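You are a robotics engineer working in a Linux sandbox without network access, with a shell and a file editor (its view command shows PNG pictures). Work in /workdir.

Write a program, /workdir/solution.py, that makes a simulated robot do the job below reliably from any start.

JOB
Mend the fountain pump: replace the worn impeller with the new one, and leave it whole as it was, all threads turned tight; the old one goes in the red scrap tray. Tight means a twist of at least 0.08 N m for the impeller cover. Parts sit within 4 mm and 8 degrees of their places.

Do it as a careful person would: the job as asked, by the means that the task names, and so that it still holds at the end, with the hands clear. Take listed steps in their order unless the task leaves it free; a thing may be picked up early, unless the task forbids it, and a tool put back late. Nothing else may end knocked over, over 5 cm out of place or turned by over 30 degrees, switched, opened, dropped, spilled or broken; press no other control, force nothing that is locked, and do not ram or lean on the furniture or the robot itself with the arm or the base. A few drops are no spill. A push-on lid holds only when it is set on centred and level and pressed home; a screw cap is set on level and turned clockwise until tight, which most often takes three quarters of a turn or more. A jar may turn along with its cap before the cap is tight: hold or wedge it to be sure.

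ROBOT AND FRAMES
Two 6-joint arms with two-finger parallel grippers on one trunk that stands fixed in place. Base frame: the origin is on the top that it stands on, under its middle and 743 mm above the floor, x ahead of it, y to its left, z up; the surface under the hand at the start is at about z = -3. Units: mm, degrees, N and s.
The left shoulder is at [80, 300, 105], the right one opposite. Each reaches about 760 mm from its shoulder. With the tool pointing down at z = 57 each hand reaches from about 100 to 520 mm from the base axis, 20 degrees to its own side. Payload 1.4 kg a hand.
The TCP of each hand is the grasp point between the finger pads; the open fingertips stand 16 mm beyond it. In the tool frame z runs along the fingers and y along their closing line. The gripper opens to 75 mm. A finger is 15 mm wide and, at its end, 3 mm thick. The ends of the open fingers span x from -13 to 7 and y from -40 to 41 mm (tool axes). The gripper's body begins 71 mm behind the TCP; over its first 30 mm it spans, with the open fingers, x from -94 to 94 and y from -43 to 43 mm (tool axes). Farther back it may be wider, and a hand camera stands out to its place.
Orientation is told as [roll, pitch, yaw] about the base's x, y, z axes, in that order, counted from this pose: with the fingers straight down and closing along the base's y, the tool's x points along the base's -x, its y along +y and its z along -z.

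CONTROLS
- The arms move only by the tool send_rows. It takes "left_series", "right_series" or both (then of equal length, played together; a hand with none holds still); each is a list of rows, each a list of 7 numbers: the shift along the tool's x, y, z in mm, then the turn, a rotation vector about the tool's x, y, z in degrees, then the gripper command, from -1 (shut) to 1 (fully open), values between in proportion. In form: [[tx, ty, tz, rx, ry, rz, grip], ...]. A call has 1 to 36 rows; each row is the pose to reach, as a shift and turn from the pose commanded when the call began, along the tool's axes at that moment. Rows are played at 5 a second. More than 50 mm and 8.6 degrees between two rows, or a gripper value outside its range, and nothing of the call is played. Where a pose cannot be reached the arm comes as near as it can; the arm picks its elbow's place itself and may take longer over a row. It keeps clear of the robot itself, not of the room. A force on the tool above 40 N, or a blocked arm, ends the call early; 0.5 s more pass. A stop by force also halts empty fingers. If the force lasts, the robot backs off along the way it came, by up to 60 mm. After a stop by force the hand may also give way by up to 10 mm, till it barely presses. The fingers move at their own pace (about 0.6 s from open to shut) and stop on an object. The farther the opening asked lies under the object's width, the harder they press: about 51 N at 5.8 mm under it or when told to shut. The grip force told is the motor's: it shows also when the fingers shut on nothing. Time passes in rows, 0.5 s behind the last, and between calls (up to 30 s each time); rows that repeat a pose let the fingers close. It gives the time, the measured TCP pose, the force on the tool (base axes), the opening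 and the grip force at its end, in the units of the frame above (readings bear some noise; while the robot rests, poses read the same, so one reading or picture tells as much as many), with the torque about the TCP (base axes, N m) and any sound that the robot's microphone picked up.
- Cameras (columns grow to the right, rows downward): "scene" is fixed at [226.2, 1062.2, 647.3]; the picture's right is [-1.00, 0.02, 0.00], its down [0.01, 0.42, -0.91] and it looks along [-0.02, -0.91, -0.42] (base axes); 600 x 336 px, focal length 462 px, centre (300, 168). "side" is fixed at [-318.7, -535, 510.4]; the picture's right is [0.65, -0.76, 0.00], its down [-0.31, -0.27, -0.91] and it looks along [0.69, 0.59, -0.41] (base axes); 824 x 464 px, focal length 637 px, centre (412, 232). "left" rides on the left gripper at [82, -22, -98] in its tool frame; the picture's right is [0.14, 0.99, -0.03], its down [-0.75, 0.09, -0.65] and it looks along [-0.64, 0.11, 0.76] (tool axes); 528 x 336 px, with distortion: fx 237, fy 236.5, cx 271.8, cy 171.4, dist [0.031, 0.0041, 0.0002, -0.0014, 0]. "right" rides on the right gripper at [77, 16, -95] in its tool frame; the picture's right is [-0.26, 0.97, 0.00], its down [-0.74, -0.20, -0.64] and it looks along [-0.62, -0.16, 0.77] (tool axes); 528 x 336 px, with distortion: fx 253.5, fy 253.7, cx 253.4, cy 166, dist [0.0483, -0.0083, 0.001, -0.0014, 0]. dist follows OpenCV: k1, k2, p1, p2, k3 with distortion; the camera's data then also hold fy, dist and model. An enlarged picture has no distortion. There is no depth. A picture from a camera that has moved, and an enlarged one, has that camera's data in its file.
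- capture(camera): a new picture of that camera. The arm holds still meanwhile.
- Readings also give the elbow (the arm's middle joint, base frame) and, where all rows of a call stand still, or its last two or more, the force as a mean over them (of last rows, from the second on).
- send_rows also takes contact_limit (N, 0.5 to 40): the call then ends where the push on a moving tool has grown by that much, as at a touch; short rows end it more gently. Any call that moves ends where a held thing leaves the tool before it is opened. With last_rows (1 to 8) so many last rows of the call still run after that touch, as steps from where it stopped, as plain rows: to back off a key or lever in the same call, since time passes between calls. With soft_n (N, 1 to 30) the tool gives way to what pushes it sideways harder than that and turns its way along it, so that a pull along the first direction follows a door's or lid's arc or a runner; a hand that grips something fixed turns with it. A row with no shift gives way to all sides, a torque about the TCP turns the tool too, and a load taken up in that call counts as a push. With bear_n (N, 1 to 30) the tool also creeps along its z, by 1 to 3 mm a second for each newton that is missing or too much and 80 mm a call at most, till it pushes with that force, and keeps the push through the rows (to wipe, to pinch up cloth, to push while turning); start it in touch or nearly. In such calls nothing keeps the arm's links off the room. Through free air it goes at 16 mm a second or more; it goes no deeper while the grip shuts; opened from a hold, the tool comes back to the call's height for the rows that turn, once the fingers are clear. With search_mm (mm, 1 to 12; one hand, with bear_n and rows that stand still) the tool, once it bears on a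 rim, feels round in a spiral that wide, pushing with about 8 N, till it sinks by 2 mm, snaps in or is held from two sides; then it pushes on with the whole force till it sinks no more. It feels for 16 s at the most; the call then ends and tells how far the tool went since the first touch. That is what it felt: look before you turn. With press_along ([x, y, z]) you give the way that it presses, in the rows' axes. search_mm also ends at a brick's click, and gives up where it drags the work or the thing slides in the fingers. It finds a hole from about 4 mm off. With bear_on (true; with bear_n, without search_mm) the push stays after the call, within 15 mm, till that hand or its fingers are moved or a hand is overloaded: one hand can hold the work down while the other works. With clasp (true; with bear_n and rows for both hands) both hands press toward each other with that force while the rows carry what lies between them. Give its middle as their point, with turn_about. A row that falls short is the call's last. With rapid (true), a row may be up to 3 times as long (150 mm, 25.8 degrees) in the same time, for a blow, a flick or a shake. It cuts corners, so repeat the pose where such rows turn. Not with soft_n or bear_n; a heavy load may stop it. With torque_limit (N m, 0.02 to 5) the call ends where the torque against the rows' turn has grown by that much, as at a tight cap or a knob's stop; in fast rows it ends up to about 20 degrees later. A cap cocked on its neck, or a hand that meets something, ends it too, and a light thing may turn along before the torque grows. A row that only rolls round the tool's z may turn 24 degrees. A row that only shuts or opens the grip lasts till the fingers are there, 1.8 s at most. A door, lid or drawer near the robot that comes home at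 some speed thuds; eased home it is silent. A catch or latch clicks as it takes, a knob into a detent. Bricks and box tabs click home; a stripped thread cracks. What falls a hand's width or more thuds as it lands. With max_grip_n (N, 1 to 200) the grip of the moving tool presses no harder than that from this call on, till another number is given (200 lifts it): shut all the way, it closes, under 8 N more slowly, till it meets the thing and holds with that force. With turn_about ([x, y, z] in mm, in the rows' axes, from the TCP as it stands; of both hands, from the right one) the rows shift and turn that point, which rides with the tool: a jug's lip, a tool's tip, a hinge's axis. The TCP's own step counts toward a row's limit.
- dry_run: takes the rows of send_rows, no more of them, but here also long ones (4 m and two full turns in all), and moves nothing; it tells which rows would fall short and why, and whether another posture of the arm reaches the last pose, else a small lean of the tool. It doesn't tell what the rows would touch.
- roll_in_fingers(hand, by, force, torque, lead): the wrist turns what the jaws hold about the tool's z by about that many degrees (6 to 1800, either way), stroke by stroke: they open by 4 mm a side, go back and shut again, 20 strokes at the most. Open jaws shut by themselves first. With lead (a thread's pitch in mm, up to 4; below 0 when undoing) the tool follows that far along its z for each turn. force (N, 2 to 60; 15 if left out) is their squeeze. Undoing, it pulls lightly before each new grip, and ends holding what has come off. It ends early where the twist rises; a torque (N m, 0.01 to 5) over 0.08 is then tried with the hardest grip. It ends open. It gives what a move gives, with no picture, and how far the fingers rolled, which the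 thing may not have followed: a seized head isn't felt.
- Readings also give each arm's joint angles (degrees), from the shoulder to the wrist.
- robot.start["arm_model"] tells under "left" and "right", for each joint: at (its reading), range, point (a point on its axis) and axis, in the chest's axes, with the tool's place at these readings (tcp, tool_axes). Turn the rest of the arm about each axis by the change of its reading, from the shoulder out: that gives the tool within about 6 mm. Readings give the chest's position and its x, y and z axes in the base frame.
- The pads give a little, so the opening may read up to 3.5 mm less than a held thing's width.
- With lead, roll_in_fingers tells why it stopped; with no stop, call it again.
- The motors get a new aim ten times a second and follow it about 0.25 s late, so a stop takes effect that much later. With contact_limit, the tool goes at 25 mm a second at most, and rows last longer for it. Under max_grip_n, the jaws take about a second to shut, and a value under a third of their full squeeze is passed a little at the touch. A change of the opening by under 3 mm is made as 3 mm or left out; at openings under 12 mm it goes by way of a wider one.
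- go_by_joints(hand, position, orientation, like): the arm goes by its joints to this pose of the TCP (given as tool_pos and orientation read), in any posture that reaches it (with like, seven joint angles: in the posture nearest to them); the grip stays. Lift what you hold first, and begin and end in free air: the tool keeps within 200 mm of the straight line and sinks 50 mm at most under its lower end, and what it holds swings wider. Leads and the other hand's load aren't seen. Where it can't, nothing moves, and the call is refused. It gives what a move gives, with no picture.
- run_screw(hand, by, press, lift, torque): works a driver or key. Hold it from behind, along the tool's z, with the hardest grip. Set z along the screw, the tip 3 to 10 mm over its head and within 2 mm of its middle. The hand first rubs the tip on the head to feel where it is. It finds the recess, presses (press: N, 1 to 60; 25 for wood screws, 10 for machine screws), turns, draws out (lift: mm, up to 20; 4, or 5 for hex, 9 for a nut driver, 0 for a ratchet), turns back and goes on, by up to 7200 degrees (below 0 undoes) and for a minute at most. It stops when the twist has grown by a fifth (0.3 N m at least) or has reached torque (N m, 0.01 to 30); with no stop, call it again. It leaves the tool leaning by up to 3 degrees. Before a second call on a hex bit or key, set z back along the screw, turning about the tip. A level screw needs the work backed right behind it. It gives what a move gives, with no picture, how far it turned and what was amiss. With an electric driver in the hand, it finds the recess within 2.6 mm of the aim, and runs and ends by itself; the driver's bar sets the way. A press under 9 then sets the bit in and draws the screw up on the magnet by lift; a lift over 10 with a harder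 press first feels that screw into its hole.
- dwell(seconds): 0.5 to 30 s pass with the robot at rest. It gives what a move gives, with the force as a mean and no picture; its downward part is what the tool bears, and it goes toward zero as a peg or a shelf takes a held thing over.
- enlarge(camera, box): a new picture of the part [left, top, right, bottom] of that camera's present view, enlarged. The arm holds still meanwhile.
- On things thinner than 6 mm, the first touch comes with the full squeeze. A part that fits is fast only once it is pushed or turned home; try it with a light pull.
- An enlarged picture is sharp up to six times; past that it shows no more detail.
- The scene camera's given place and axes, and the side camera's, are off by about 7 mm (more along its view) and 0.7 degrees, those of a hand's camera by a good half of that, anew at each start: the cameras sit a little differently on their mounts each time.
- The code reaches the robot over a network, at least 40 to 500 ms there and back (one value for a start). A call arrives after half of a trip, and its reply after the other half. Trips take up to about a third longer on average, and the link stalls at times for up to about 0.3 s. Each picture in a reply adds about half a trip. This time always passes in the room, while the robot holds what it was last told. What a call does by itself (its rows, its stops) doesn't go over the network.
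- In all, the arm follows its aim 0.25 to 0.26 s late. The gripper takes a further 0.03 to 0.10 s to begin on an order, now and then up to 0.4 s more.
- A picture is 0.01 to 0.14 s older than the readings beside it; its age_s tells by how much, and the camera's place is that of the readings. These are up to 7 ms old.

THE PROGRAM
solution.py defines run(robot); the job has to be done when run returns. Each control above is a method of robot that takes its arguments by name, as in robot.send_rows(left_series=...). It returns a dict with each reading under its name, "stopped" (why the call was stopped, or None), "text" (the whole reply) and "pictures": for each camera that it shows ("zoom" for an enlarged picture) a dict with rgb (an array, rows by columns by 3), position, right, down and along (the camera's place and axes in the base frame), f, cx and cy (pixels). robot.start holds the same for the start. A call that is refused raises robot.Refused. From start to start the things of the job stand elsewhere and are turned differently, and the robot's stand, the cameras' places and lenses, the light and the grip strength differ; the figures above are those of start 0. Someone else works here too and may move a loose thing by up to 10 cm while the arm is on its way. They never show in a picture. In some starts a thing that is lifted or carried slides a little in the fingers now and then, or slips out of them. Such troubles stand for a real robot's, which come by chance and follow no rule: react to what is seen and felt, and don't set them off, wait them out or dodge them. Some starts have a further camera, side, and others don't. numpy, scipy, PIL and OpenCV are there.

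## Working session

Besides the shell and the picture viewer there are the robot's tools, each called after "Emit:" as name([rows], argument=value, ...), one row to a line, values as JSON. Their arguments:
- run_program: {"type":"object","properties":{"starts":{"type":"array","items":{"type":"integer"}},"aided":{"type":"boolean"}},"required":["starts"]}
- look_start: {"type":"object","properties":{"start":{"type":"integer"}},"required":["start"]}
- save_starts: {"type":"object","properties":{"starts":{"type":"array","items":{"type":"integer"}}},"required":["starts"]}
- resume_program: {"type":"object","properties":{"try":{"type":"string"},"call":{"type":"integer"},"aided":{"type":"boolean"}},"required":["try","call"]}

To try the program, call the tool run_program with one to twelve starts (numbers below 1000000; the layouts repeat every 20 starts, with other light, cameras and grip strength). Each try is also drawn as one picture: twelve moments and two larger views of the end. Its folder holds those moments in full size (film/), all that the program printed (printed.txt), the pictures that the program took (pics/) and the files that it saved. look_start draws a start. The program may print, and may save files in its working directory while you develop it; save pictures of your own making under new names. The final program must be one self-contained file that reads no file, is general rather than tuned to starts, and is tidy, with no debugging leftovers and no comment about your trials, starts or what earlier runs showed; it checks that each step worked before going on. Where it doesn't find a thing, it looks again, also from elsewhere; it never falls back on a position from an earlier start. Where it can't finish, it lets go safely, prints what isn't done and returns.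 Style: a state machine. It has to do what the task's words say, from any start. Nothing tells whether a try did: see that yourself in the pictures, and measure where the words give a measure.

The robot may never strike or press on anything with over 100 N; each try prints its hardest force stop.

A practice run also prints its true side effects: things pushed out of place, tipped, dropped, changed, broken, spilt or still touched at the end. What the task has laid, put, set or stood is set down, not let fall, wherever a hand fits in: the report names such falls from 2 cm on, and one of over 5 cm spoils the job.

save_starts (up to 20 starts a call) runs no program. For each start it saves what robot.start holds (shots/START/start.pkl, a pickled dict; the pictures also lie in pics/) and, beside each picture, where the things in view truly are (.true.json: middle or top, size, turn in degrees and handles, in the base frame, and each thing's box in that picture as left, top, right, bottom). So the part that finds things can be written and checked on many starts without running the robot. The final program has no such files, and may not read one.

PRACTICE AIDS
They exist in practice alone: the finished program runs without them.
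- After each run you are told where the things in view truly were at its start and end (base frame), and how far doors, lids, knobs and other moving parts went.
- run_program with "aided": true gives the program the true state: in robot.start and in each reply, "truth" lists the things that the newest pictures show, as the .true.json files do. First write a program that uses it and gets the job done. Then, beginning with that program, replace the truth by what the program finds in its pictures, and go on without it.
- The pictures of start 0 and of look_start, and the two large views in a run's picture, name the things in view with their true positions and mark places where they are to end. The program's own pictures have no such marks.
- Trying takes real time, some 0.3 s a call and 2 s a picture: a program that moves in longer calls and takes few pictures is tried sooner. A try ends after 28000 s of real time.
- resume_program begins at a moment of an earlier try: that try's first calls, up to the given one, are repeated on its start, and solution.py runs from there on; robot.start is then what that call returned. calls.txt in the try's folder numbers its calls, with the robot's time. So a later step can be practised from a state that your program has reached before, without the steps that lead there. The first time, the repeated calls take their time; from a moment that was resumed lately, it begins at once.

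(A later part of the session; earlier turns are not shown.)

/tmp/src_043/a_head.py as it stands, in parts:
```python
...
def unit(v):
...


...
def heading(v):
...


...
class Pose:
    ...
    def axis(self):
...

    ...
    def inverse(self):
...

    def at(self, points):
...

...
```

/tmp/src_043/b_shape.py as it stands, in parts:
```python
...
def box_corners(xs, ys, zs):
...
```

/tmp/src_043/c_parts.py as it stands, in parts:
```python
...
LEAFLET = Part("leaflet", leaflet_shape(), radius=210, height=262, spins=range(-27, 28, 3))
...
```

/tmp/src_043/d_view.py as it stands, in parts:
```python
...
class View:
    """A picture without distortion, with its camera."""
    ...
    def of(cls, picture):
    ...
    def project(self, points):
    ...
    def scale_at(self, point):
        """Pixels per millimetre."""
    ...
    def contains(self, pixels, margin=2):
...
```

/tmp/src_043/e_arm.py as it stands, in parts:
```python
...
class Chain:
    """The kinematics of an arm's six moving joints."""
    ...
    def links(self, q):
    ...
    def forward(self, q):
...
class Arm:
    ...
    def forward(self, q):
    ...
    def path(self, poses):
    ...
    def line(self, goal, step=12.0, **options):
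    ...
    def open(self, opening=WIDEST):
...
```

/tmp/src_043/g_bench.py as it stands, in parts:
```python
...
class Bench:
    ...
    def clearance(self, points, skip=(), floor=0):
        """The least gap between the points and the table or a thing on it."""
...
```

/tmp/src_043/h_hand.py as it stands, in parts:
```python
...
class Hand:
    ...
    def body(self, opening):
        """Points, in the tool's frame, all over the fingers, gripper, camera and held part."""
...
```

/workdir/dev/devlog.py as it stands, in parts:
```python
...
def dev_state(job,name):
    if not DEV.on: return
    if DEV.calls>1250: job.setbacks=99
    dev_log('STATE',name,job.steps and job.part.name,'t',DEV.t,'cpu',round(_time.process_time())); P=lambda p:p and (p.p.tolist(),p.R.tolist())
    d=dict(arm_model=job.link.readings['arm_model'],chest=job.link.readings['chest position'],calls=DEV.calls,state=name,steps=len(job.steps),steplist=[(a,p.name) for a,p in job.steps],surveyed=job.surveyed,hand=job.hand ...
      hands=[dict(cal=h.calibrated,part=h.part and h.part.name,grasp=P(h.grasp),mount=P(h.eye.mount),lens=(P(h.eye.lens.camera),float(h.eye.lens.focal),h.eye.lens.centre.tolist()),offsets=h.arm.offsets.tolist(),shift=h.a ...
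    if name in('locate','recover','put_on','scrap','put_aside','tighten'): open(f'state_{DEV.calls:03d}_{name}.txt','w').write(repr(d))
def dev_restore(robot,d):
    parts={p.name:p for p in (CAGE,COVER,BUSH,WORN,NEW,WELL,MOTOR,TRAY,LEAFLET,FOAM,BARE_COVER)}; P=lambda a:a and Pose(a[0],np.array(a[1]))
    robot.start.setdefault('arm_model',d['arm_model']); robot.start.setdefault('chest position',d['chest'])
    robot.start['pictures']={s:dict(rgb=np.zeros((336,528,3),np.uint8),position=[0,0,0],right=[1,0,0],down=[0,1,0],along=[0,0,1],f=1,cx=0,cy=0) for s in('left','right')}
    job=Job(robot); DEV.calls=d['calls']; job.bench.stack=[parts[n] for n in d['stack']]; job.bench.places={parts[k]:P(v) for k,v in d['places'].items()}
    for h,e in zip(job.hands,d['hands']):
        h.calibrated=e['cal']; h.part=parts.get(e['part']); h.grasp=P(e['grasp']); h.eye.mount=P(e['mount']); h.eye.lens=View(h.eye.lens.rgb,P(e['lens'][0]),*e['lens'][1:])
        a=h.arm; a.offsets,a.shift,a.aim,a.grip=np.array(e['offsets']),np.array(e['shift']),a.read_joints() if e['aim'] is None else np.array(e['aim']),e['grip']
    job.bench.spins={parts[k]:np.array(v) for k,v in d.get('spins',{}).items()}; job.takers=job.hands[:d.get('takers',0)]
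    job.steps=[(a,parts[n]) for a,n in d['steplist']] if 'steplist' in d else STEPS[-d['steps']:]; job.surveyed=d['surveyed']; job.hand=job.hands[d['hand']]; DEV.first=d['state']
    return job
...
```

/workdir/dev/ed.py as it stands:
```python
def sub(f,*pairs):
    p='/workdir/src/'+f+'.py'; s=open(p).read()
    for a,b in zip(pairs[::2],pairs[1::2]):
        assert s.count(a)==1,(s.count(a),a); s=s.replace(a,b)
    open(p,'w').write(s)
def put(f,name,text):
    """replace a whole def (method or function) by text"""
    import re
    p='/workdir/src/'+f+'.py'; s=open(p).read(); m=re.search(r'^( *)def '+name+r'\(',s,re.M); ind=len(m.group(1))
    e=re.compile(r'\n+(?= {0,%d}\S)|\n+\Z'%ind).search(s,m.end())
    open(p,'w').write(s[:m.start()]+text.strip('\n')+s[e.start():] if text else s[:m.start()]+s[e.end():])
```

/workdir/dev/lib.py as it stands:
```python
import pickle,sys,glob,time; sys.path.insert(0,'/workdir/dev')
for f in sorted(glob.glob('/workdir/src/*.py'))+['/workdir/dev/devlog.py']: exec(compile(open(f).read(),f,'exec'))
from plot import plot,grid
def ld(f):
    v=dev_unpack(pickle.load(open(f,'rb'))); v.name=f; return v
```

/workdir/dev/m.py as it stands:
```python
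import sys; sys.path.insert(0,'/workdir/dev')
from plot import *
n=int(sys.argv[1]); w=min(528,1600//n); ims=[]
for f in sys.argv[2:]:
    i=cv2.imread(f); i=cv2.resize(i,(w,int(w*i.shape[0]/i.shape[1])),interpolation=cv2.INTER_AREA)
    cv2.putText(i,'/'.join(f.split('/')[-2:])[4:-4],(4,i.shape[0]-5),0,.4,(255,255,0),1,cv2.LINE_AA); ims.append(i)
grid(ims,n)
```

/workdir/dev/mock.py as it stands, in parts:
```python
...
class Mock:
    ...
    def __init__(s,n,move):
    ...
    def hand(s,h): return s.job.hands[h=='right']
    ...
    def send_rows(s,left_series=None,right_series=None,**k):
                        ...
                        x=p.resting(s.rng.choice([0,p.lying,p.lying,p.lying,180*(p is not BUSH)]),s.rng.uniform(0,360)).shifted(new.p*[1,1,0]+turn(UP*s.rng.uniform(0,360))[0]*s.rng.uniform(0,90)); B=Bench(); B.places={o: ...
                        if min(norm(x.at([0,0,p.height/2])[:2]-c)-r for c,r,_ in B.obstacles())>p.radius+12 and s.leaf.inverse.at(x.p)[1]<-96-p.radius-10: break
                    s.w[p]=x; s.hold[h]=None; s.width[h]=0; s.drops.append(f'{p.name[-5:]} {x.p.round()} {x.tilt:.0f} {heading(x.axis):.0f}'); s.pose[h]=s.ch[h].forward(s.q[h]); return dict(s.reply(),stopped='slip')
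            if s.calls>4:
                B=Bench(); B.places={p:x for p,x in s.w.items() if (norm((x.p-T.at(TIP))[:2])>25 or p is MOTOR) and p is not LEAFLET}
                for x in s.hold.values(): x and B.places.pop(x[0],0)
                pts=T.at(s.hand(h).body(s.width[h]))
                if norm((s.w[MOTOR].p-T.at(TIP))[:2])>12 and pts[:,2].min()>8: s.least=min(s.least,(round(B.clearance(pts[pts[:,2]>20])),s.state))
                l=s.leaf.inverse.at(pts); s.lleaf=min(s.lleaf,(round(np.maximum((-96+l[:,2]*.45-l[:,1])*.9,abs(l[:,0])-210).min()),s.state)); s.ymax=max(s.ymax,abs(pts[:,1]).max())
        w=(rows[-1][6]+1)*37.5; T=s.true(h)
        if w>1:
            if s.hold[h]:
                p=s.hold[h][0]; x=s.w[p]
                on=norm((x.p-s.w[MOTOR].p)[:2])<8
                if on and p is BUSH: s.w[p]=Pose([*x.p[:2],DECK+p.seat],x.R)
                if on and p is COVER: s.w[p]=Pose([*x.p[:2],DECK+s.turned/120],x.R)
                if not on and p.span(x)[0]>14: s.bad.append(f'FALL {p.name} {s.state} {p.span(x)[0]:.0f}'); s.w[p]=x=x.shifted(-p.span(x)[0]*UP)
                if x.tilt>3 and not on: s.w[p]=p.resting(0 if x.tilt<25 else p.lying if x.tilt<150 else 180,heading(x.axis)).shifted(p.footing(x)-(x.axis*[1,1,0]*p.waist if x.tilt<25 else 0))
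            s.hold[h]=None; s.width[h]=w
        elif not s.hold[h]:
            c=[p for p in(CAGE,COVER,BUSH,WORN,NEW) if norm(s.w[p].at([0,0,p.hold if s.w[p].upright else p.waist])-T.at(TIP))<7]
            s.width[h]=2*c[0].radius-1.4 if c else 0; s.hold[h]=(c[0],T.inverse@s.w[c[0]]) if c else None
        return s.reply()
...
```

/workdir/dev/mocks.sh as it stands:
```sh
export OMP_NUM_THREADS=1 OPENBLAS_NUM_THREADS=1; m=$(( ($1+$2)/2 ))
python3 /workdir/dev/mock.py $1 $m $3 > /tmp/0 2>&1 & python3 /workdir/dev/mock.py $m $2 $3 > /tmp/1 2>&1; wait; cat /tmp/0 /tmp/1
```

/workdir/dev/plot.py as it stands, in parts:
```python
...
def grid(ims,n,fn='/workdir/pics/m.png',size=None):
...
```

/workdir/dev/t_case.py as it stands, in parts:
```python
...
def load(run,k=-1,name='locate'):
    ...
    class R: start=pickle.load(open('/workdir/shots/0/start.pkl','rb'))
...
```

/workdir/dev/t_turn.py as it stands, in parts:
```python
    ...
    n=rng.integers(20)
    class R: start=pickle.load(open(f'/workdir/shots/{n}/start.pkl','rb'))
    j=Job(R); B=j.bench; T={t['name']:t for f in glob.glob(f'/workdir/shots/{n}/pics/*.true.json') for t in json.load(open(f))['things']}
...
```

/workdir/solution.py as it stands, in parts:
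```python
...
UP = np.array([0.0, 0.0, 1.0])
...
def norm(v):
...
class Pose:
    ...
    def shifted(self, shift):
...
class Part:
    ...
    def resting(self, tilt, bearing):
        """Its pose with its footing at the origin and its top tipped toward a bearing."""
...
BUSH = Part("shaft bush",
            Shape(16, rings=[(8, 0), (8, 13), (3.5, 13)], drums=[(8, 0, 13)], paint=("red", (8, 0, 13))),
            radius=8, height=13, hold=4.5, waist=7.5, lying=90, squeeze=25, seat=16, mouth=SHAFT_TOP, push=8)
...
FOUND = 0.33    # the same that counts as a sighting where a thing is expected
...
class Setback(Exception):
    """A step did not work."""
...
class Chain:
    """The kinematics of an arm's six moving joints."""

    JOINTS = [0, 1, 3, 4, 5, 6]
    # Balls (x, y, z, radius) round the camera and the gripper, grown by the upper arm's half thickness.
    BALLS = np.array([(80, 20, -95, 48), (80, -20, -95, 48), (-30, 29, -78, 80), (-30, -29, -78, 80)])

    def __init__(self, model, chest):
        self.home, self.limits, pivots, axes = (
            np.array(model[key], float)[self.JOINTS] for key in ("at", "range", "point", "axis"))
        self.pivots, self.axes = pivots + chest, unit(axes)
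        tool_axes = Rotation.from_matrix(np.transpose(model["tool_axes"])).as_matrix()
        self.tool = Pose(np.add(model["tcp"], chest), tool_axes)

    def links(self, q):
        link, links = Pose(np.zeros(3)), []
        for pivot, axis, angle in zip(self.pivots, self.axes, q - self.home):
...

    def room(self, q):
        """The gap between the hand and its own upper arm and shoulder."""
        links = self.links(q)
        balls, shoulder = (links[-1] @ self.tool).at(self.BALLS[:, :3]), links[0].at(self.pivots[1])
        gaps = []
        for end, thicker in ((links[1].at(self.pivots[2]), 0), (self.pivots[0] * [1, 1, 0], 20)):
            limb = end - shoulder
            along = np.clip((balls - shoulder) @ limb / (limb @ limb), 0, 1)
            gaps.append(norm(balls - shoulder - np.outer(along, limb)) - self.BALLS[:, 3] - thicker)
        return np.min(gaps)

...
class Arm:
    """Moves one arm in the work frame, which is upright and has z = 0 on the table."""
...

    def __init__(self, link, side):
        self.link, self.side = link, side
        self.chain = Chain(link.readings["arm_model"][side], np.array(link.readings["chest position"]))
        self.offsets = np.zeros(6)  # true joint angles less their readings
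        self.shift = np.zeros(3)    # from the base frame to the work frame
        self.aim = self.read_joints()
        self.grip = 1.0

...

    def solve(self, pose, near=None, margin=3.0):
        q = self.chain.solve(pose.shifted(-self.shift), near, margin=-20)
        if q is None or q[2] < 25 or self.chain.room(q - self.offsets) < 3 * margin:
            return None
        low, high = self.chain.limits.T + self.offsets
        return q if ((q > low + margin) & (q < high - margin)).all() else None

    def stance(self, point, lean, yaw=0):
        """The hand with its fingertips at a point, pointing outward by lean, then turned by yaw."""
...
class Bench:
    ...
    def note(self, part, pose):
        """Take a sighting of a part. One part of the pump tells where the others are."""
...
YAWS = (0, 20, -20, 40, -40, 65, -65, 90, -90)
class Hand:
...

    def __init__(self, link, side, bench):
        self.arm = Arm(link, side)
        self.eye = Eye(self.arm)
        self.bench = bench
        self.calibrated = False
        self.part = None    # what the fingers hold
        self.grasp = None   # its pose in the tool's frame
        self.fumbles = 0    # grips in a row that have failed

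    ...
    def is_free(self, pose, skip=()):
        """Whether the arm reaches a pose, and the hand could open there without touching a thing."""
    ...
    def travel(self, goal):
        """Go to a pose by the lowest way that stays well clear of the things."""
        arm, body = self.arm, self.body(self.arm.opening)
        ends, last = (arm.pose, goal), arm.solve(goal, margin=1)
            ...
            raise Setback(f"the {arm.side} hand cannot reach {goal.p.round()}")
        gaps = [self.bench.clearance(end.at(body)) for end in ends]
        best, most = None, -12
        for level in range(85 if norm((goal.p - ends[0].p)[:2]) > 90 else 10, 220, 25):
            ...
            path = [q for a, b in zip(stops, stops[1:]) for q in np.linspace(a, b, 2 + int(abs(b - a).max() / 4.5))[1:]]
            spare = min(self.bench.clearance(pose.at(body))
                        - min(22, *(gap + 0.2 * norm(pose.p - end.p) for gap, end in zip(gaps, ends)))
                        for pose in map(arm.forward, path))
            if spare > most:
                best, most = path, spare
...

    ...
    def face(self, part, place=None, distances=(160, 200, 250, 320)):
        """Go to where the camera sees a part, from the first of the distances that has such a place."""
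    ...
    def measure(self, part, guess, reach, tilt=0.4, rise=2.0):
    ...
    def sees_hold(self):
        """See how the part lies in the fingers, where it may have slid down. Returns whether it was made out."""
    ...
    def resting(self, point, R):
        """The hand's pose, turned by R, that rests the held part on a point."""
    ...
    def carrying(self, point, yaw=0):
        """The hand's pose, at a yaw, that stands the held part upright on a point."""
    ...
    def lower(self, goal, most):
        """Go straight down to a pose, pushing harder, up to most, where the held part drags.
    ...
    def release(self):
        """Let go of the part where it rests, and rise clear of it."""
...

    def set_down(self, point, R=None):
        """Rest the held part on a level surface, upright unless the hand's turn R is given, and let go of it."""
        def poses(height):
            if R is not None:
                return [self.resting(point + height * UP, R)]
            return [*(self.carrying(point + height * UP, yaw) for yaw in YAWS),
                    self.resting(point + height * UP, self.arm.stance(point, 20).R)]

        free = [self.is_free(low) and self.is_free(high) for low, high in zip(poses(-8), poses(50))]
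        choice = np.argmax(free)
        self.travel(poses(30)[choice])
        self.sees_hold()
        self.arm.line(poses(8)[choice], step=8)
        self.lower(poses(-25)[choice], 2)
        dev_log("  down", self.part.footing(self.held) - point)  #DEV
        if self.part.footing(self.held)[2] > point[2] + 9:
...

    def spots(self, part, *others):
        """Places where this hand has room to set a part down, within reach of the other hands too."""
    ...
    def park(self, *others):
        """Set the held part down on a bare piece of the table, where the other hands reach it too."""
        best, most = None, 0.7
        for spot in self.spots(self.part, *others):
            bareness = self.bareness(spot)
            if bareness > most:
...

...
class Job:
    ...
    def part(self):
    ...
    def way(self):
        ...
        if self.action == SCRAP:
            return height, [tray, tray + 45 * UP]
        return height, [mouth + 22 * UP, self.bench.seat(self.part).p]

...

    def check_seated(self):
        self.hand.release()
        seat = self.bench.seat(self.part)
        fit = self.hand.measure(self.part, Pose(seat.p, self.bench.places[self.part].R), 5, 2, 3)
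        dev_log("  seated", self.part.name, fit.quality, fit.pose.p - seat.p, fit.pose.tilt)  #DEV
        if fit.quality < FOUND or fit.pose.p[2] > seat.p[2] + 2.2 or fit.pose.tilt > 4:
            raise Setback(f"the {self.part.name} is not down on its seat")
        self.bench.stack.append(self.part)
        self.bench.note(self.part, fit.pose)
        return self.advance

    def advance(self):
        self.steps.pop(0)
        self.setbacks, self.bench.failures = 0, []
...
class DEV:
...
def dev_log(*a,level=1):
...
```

```bash
cd /workdir; grep -n "STATE pick_up" runs/045_start139/log.txt; awk '/STATE pick_up/{f=1} f{print; n++} n>32{exit}' runs/045_start139/log.txt | cut -c1-200; ls runs/045_start139/film runs/045_start139/state*; cd dev; python3 - <<'EOF'
from t_case import *
j=load('045_start139',0,'recover'); h=j.hands[0]; a=h.arm; q=a.aim+a.offsets; P=a.forward(q)
print(q.round(),P.p.round(),P.axis.round(2),(P@h.grasp).p.round(),(P@h.grasp).tilt)
L=a.chain.links(q); print([ (l.at(p)+a.shift).round() for l,p in zip(L,a.chain.pivots)]); print([P.inverse.at(l.at(p)+a.shift).round() for l,p in zip(L,a.chain.pivots)])
lf=j.bench.places[LEAFLET]; print(lf.p,heading(lf.R[:,0]),[lf.inverse.at(l.at(p)+a.shift).round() for l,p in zip(L,a.chain.pivots)]); print(j.bench.clearance(P.at(h.body(32))))
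print(a.chain.pivots,a.chain.axes.round(2),a.chain.limits,a.chain.home)
EOF
```

```text
80:  284 STATE pick_up_fallen new impeller t 768.6 cpu 227
  284 STATE pick_up_fallen new impeller t 768.6 cpu 227
~ 286     missed [-0.12 -0.25 -0.05 -0.26 -0.12 -0.49]
  287    fit f287_69_new q 0.67 at [301.04 167.84   7.37] d [ 0.72 -1.09  1.89] tilt [-55.12 -11.34]
~ 288     missed [ 0.13  0.35  0.23 -0.3   0.14 -0.09]
~ 288    settle [ 0.53 -0.52  1.98]
  289    fit f289_70_new q 0.63 at [300.4  167.27   7.9 ] d [-0.63 -0.57  0.54] tilt [-55.19 -11.34]
~ 289    settle [-0.15 -1.09 -4.71]
~ 290     missed [-0.02  0.04  0.01 -0.17 -0.05  0.  ]
~ 290    settle [-0.76 -0.18 -0.26]
  291   shut on new impeller 29.9 hand moved [-0.1 -0.1  0. ]
  294    fit f294_71_new q 0.61 at [299.44 170.    36.58] d [ 0.03  0.26 -0.32] tilt [-55.09 -11.94]
  295    TEXT ['the left forearm leant on something, up to 11 N', 'stops so far: 1', 'stopped in row 36 (left hand): the arm was blocked (forearm on something outside); the commanded pose is now the m
  295 TROUBLE Setback('the left arm was stopped: stopped in row 36 (left hand): the arm was blocked (forearm on something outside); the commanded pose is now the measured one') pick_up_fallen:1791 set
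  295 STATE recover new impeller t 800.1 cpu 230
  296    TEXT ['stops so far: 1']
  297    TEXT ['stops so far: 1']
  297 STATE put_aside new impeller t 801.8 cpu 231
  298    TEXT ['stops so far: 1']
~ 298     missed [-0.32 -0.26 -0.35  0.94 -0.4  -0.24]
  299   spot [230. 170.   0.] 1.0
  299 TROUBLE Setback('the left hand cannot reach [237. 165.  75.]') put_aside:1823 park:1477 set_down:1439 travel:1055
  299 STATE recover new impeller t 807.3 cpu 231
  300    TEXT ['stops so far: 1']
  301    TEXT ['stops so far: 1']
  301 STATE put_aside new impeller t 809.5 cpu 231
  302    TEXT ['stops so far: 1']
~ 302     missed [-0.25  0.72 -0.46  0.6  -0.12 -0.04]
  303   spot [230. 170.   0.] 1.0
  303 TROUBLE Setback('the left hand cannot reach [237. 165.  75.]') put_aside:1823 park:1477 set_down:1439 travel:1055
  303 STATE recover new impeller t 811.5 cpu 232
  304    TEXT ['stops so far: 1']
  305    TEXT ['stops so far: 1']
  305 STATE put_aside new impeller t 813.6 cpu 232
runs/045_start139/state_235_locate.txt
runs/045_start139/state_295_recover.txt
runs/045_start139/state_297_put_aside.txt
runs/045_start139/state_299_recover.txt
runs/045_start139/state_301_put_aside.txt
runs/045_start139/state_303_recover.txt
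runs/045_start139/state_305_put_aside.txt
runs/045_start139/state_308_recover.txt
runs/045_start139/state_310_put_aside.txt
runs/045_start139/state_312_recover.txt
runs/045_start139/state_314_put_aside.txt
runs/045_start139/state_316_recover.txt
runs/045_start139/state_318_put_aside.txt
runs/045_start139/state_320_recover.txt
runs/045_start139/state_322_put_aside.txt
runs/045_start139/state_324_recover.txt
runs/045_start139/state_326_put_aside.txt
runs/045_start139/state_328_recover.txt
runs/045_start139/state_330_put_aside.txt
runs/045_start139/state_332_recover.txt
runs/045_start139/state_334_put_aside.txt
runs/045_start139/state_336_recover.txt
runs/045_start139/state_338_put_aside.txt
runs/045_start139/state_340_recover.txt
runs/045_start139/state_342_put_aside.txt

runs/045_start139/film:
00_0s.png
01_24s.png
02_69s.png
03_102s.png
04_159s.png
05_200s.png
06_270s.png
07_335s.png
08_415s.png
09_546s.png
10_750s.png
11_891s.png
[ 12.  20. 104.  80. 116. -44.] [304. 351.  92.] [-0.26  0.5  -0.83] [302. 358.  47.] 1.6089429354814146
[array([ 55., 300.,  69.]), array([ 75., 296., 110.]), array([163., 278., 358.]), array([395., 231., 273.]), array([402., 229., 189.]), array([357., 254., 176.])]
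[array([  51., -243.,   60.]), array([  63., -228.,   19.]), array([ 155., -156., -218.]), array([ -22.,   23., -233.]), array([ -73.,   27., -166.]), array([ -44.,   -0., -131.])]
[396.95  -3.53  -0.03] 13.278488418969738 [array([-263.,  374.,   69.]), array([-245.,  366.,  110.]), array([-163.,  328.,  358.]), array([ 52., 228., 273.]), array([ 58., 226., 189.]), array([ 20., 260., 176.])]
24.789665946889528
[[ 59.9 300.   64.2]
 [ 79.9 299.8 105.1]
 [192.  298.6 344.1]
 [444.1 296.  353.7]
 [482.5 295.6 279.1]
 [442.5 295.6 244.4]] [[ 0.    0.   -1.  ]
 [ 0.01  1.    0.  ]
 [ 0.01  1.    0.  ]
 [ 0.01  1.    0.  ]
 [ 1.   -0.01 -0.01]
 [ 0.01  0.01  1.  ]] [[-148.  173.]
 [ -88.  118.]
 [   2.  175.]
 [ -88.   88.]
 [   2.  178.]
 [-118.  118.]] [ 0.59 25.13 76.46 79.24 89.33  0.86]
```

```bash
cd /workdir/dev; cat > /tmp/t4.py <<'EOF'
import sys; sys.path.insert(0,'/workdir/dev')
from lib import *
ims=[]
for n in range(20):
  s=pickle.load(open(f'/workdir/shots/{n}/start.pkl','rb'))
  for cam in ('scene','side'):
    if cam not in s['pictures']: continue
    v=View.of(s['pictures'][cam])
    for side in ('left','right'):
        ch=Chain(s['arm_model'][side],np.array(s['chest position'])); c=ch.pivots[4]
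        px=v.project(c); r=int(130*v.scale_at(c))
        if not v.contains(px,r*.6) or v.scale_at(c)<.52: continue
        k=400/(2*r); M=np.array([[k,0,200-k*px[0]],[0,k,200-k*px[1]]]); im=cv2.warpAffine((255*(v.rgb[...,::-1]/255)**.6).astype(np.uint8),M,(400,400),flags=cv2.INTER_CUBIC)
        T=lambda p:tuple(np.rint(M@np.r_[v.project(np.array(p)),1]).astype(int).tolist())
        for p in ch.pivots[3:]: cv2.circle(im,T(p),3,(0,0,255),-1)
        B=c+box_corners((-10,55),(-30,30),(-30,30))
        for i in range(8):
            for j in (1,2,4):
                if not i&j: cv2.line(im,T(B[i]),T(B[i|j]),(0,255,0),1)
        cv2.putText(im,f'{n} {cam} {side}',(4,14),0,.5,(0,255,255)); ims.append((abs(unit(c-v.camera.p)[0]),im))
ims.sort(key=lambda a:a[0]); print(len(ims)); grid([i for _,i in ims[:6]+ims[-2:]],4)
EOF
python3 /tmp/t4.py
```

```text
30
```

View /workdir/pics/m.png

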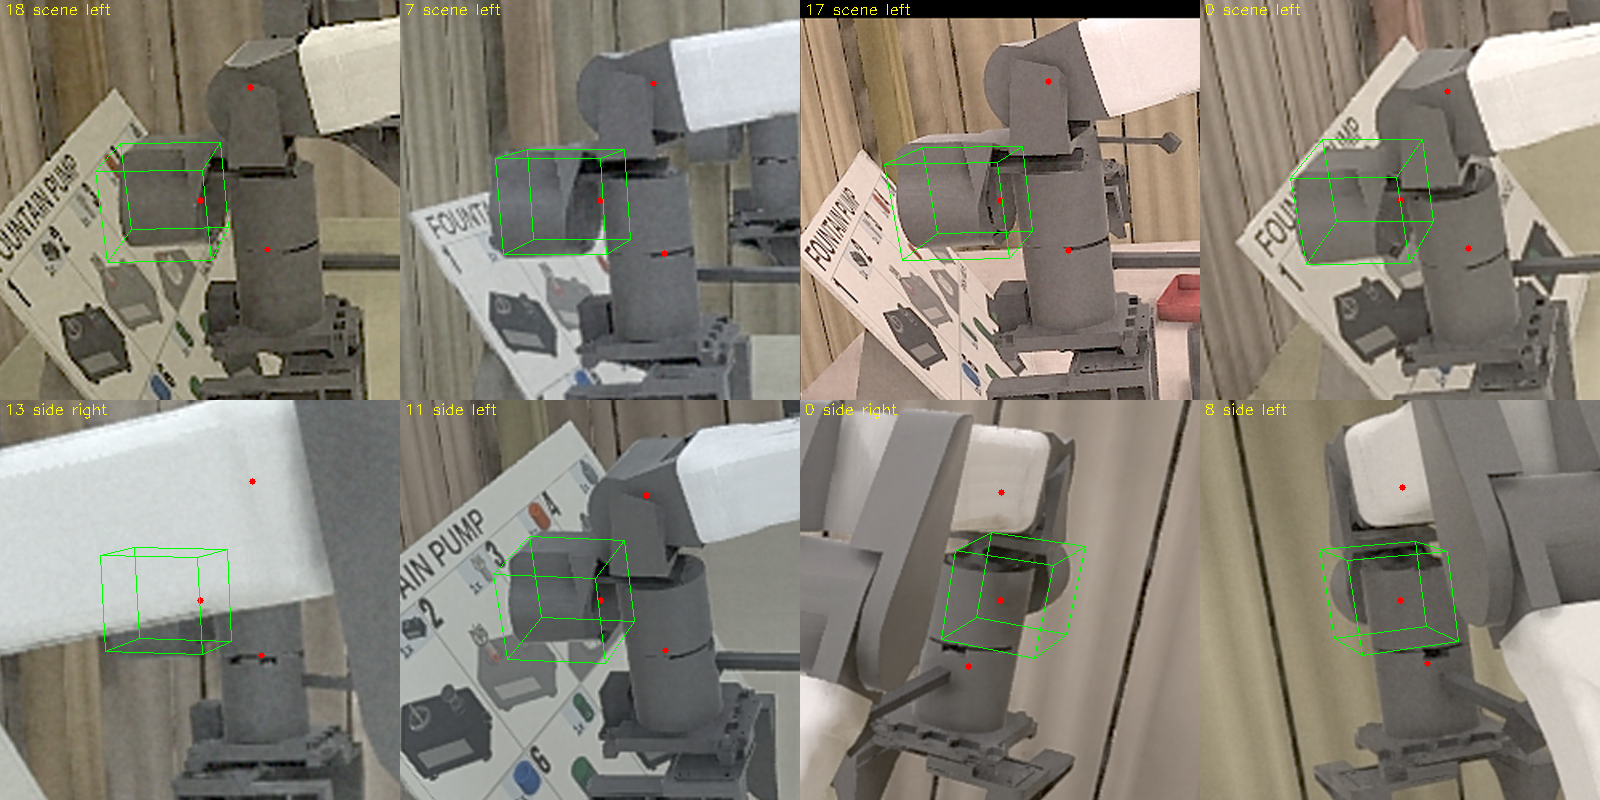

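```bash
cd /workdir; python3 dev/pc.py runs/043_start123 6 95-200 | cut -c1-600; cp pics/m.png pics/m1.png; python3 dev/pc.py runs/043_start129 6 270-375 | cut -c1-900; python3 - <<'EOF'
import cv2,numpy as np
a,b=cv2.imread('/workdir/pics/m1.png'),cv2.imread('/workdir/pics/m.png'); cv2.imwrite('/workdir/pics/m.png',np.vstack([a,b]))
EOF
```

```text
125 125
[(98, '123'), (115, '142'), (135, '164'), (153, '184'), (157, '188'), (159, '191'), (161, '193'), (162, '194'), (164, '196'), (166, '198'), (169, '201'), (172, '205'), (181, '214'), (183, '216'), (185, '219'), (194, '228'), (196, '230'), (199, '234')]
149 149
[(277, '314'), (278, '315'), (283, '320'), (297, '335'), (301, '339'), (305, '343'), (308, '346'), (311, '349'), (316, '355'), (318, '357'), (320, '359'), (322, '361'), (323, '362'), (325, '364'), (326, '365'), (332, '371'), (347, '387'), (351, '391'), (353, '393'), (356, '396'), (358, '399'), (365, '406'), (366, '407'), (368, '409'), (370, '411'), (372, '413'), (373, '414')]
```

View /workdir/pics/m.png

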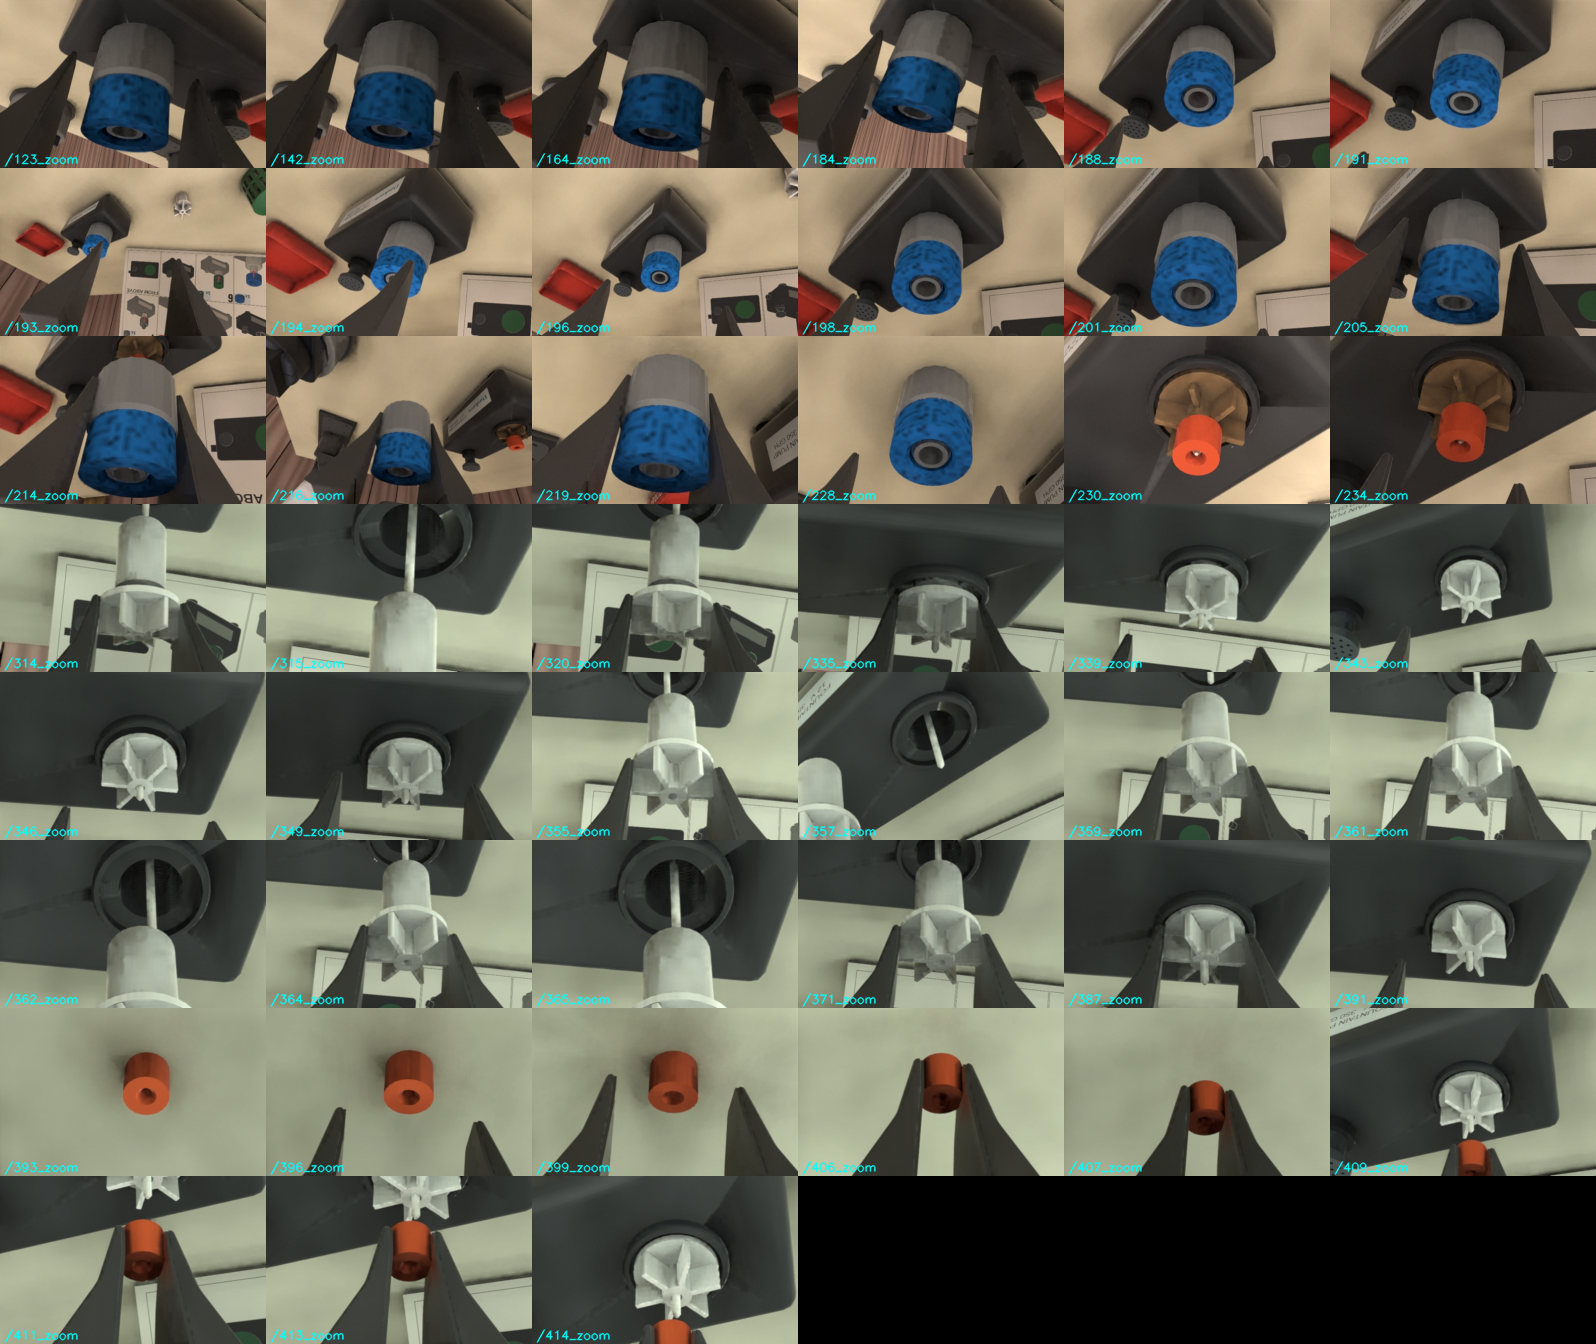

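```bash
cd /workdir; python3 - <<'EOF'
import glob,re,collections,numpy as np
Q=collections.defaultdict(list); P=[]
for f in sorted(glob.glob('runs/0[234][0-9]_start*/log.txt')):
    for l in open(f):
        w=l.replace('[',' ').replace(']',' ').split()
        if len(w)>8 and w[1]=='seated': Q[' '.join(w[2:-5])].append([float(x) for x in w[-5:]])
        if len(w)==4 and w[1]=='pull' and w[2]=='10': P.append(float(w[3]))
for k,v in Q.items():
    v=np.array(v); print(k,len(v),'q',v[:,0].min(),'z',np.sort(v[:,3])[[0,len(v)//2]],np.sort(v[:,3])[-5:],'tilt',np.sort(v[:,4])[-4:])
print(np.histogram(P,np.arange(-1,13)))
EOF
grep -B8 -A8 "TROUBLE" runs/044_start132/log.txt | cut -c1-170
```

```text
new impeller 54 q 0.65 z [-0.99 -0.05] [0.87 1.09 1.24 1.58 1.71] tilt [1.46 1.5  1.54 1.56]
shaft bush 54 q 0.68 z [-0.44 -0.01] [0.27 0.39 0.39 0.46 0.49] tilt [0.92 0.94 1.09 1.17]
impeller cover 52 q 0.55 z [-0.22  0.3 ] [0.6  0.65 0.66 0.73 0.74] tilt [1.14 1.2  1.38 3.24]
strainer cage 53 q 0.59 z [-0.42 -0.04] [0.18 0.19 0.2  0.26 0.47] tilt [0.26 0.4  0.46 1.81]
bare impeller cover 2 q 0.64 z [-0.98 -0.35] [-0.98 -0.35] tilt [0.24 0.27]
foam ring 1 q 0.79 z [0.22 0.22] [0.22] tilt [0.17]
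(array([  0, 138,  36,   0,   0,   0,   0,   1,   7,  26,  22,   7,   3]), array([-1,  0,  1,  2,  3,  4,  5,  6,  7,  8,  9, 10, 11, 12]))
~ 233     missed [ 0.03 -0.09 -0.08  0.06 -0.    0.01]
~ 233    settle [ 0.14 -0.92 -0.72]
  234   shut on worn impeller 31.7 hand moved [-0.  -0.3  0. ]
  234 STATE lift worn impeller t 472.9 cpu 127
  237    fit f237_95_worn q 0.57 at [322.76 146.71  98.91] d [ 0.93 -0.62 -0.59] tilt [ 0.85 -0.62]
  237 STATE scrap worn impeller t 477.7 cpu 127
~ 238     missed [ 0.32  0.51  0.08  0.42  0.1  -0.1 ]
  239    fit f239_96_tray q 0.58 at [ 313.6  -153.1     4.25] d [  6.72 -12.85  -0.96] tilt [ 0.06 -0.01]
  239 TROUBLE Setback('the left hand cannot reach [ 311. -149.   96.]') scrap:1829 set_down:1439 travel:1055
  239 STATE recover worn impeller t 482.9 cpu 129
  241 STATE scrap worn impeller t 485.8 cpu 129
~ 242     missed [-0.03  0.35  0.5  -0.16  0.45  0.58]
  243    fit f243_97_tray q 0.55 at [ 312.94 -148.58    5.74] d [-0.67  4.52  1.49] tilt [-0.14 -0.19]
~ 244     missed [ 0.08 -0.92 -0.2  -0.27 -0.    0.01]
  245    fit f245_98_worn q 0.56 at [ 313.9  -151.39   48.72] d [ 0.06  0.29 -0.19] tilt [-0.76  1.28]
~ 246     missed [-0.05  1.17 -0.12  0.26  0.02  0.04]
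~ 247    lower 0 [-1.65  0.85 22.79] F [5.8, -11.6, 6.0]
```

```bash
cd /workdir; cat > /tmp/e1.py <<'EOF'
from ed import *
sub('e_arm', '''(-30, -29, -78, 80)])
''', '''(-30, -29, -78, 80)])
    # The corners of the motor that stands out ahead of the wrist, from that joint's pivot.
    WRIST = box_corners((0, 55), (-30, 30), (-30, 30))
''', '''    def room(self, q):
''', '''    def wrist(self, q):
        return self.links(q)[3].at(self.pivots[4] + self.WRIST)

    def room(self, q):
''', '''    def __init__(self, link, side):
        self.link, self.side = link, side
''', '''    def __init__(self, link, side, bench):
        self.link, self.side, self.bench = link, side, bench
''', '''    def solve(self, pose, near=None, margin=3.0):
        q = self.chain.solve(pose.shifted(-self.shift), near, margin=-20)
        if q is None or q[2] < 25 or self.chain.room(q - self.offsets) < 3 * margin:
            return None
        low, high = self.chain.limits.T + self.offsets
        return q if ((q > low + margin) & (q < high - margin)).all() else None
''', '''    def clearance(self, q, body=np.empty((0, 3))):
        """The least gap between the things and the wrist, or some points in the tool's frame."""
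        return self.bench.clearance(np.vstack([self.chain.wrist(q) + self.shift, self.forward(q).at(body)]))

    def solve(self, pose, near=None, margin=3.0):
        """Joint angles for a pose, with a margin from their limits, the arm itself and the things, or None."""
        q = self.chain.solve(pose.shifted(-self.shift), near, margin=-20)
        low, high = self.chain.limits.T + self.offsets
        if q is None or q[2] < 25 or ((q < low + margin) | (q > high - margin)).any():
            return None
        return q if self.chain.room(q - self.offsets) > 3 * margin and self.clearance(q) > 6 * (margin - 2) else None
''')
sub('h_hand', 'Arm(link, side)', 'Arm(link, side, bench)',
'''        gaps = [self.bench.clearance(end.at(body)) for end in ends]
''', '''        gaps = [arm.clearance(q, body) for q in (arm.joints, last)]
''', '''            spare = min(self.bench.clearance(pose.at(body))
                        - min(22, *(gap + 0.2 * norm(pose.p - end.p) for gap, end in zip(gaps, ends)))
                        for pose in map(arm.forward, path))
''', '''            needs = [min(22, *(gap + 0.2 * norm(pose.p - end.p) for gap, end in zip(gaps, ends)))
                     for pose in map(arm.forward, path)]
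            spare = min(arm.clearance(q, body) - need for q, need in zip(path, needs))
''', '''    def set_down(self, point, R=None):
        """Rest the held part on a level surface, upright unless the hand's turn R is given, and let go of it."""
        def poses(height):
            if R is not None:
                return [self.resting(point + height * UP, R)]
            return [*(self.carrying(point + height * UP, yaw) for yaw in YAWS),
                    self.resting(point + height * UP, self.arm.stance(point, 20).R)]

        free = [self.is_free(low) and self.is_free(high) for low, high in zip(poses(-8), poses(50))]
        choice = np.argmax(free)
        self.travel(poses(30)[choice])
        self.sees_hold()
        self.arm.line(poses(8)[choice], step=8)
        self.lower(poses(-25)[choice], 2)
''', '''    def landings(self, point, R=None):
        """The hand's poses that rest the held part on a point: turned by R, or else upright, or else anyhow."""
        if R is not None:
            return [self.resting(point, R)]
        stances = [self.arm.stance(point, lean, yaw) for yaw in YAWS[::3] for lean in (20, 35, 45, 5, -10)]
        return [self.carrying(point, yaw) for yaw in YAWS] + [self.resting(point, stance.R) for stance in stances]

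    def best_landing(self, point, R=None):
        """The number of the first of these that the hand has room for, or None."""
        ends = zip(self.landings(point - 8 * UP, R), self.landings(point + 50 * UP, R))
        return next((number for number, poses in enumerate(ends) if all(map(self.is_free, poses))), None)

    def set_down(self, point, R=None):
        """Rest the held part on a level surface and let go of it."""
        choice = self.best_landing(point, R) or 0
        self.travel(self.landings(point + 30 * UP, R)[choice])
        self.sees_hold()
        self.arm.line(self.landings(point + 8 * UP, R)[choice], step=8)
        self.lower(self.landings(point - 25 * UP, R)[choice], 2)
''', '''        best, most = None, 0.7
        for spot in self.spots(self.part, *others):
''', '''        spots = self.spots(self.part, *others)
        standing = [spot for spot in spots if self.best_landing(spot) in range(len(YAWS))]
        best, most = None, 0.7
        for spot in standing or sorted(spots, key=lambda spot: self.best_landing(spot) is None):
''')
sub('i_job', 'tray + 45 * UP', 'tray + 60 * UP',
'''    def check_seated(self):
        self.hand.release()
        seat = self.bench.seat(self.part)
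        fit = self.hand.measure(self.part, Pose(seat.p, self.bench.places[self.part].R), 5, 2, 3)
        dev_log("  seated", self.part.name, fit.quality, fit.pose.p - seat.p, fit.pose.tilt)  #DEV
        if fit.quality < FOUND or fit.pose.p[2] > seat.p[2] + 2.2 or fit.pose.tilt > 4:
            raise Setback(f"the {self.part.name} is not down on its seat")
        self.bench.stack.append(self.part)
        self.bench.note(self.part, fit.pose)
        return self.advance
''', '''    def check_seated(self):
        self.hand.release()
        seat = Pose(self.bench.seat(self.part).p, self.bench.places[self.part].R)
        for _ in range(2):
            fit = self.hand.measure(self.part, seat, 5, 2, 3)
            dev_log("  seated", self.part.name, fit.quality, fit.pose.p - seat.p, fit.pose.tilt)  #DEV
            if fit.quality > FOUND and fit.pose.p[2] < seat.p[2] + 2.2 and fit.pose.tilt < 4:
                self.bench.stack.append(self.part)
                self.bench.note(self.part, fit.pose)
                return self.advance
            self.hand.face(self.part)
        raise Setback(f"the {self.part.name} is not down on its seat")
''')
EOF
PYTHONPATH=dev python3 /tmp/e1.py
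python3 - <<'EOF'
s=open('/workdir/dev/mock.py').read()
s=s.replace("l=s.leaf.inverse.at(pts);","a=s.hand(h).arm; l=s.leaf.inverse.at(np.vstack([pts,a.chain.wrist(s.q[h]+a.offsets)+a.shift]));")
s=s.replace("if x.tilt>3 and not on: s.w[p]=p.resting(0 if x.tilt<25 else p.lying if x.tilt<150 else 180,","if x.tilt>3 and not on: s.w[p]=p.resting(0 if x.tilt<25 else p.lying if x.tilt<150 else 180*(p is not BUSH),")
open('/workdir/dev/mock.py','w').write(s)
EOF
cp /tmp/final_043.py solution.py
sh dev/mocks.sh 0 20 | cut -c1-200
```

```text
0 ok 442 1895 19s 12 grip leaf 55 put_aside y 418  spin -0 -0 0 -0 [] 0 
1 ok 459 2031 20s 15 grip leaf 15 grip y 457  spin -0 -0 0 -0 [] 0 
2 ok 443 1895 19s 15 survey leaf 53 tighten y 419  spin -0 0 0 -0 [] 0 
3 ok 442 1853 18s 12 survey leaf 74 tighten y 431  spin 0 0 0 -0 [] 0 
4 ok 458 2007 20s 15 survey leaf 86 put_aside y 453  spin -0 -0 0 -0 [] 0 
5 ok 443 1876 19s 15 survey leaf 91 grip y 406  spin -0 -0 0 0 [] 0 
6 ok 463 2129 20s 13 survey leaf 19 put_on y 491  spin -0 0 0 -0 [] 0 
7 ok 440 1886 20s 16 survey leaf 122 scrap y 467  spin 0 -40 0 -0 [] 0 
8 ok 463 2133 23s 15 survey leaf 82 locate y 502  spin -5 -0 0 0 [] 0 
9 ok 441 1948 27s 15 survey leaf 126 tighten y 548  spin -0 0 0 0 [] 0 
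10 ok 444 1951 21s 1 grip leaf 95 grip y 479  spin -0 0 0 -0 [] 0 
11 ok 446 1871 19s 13 survey leaf 109 scrap y 402  spin -0 -0 0 0 [] 0 
12 ok 437 1859 22s 15 survey leaf 75 grip y 547  spin 0 0 0 0 [] 0 
13 ok 447 1978 19s 14 survey leaf 52 grip y 455  spin 0 -0 0 0 [] 0 
14 ok 450 1956 19s 14 survey leaf 100 tighten y 502  spin -0 -0 0 0 [] 0 
15 ok 463 2054 19s 13 survey leaf 141 grip y 419  spin -0 -0 0 -0 [] 0 
16 ok 471 2101 19s 15 put_aside leaf 52 put_aside y 474  spin 0 -0 0 0 [] 0 
17 ok 446 1919 19s 12 grip leaf 41 grip y 431  spin -0 -0 0 -0 [] 0 
18 ok 437 1876 27s 14 survey leaf 127 tighten y 455  spin -0 0 0 -0 [] 0 
19 ok 457 2043 25s 14 survey leaf 17 put_aside y 459  spin -0 -0 0 -0 [] 0 
```

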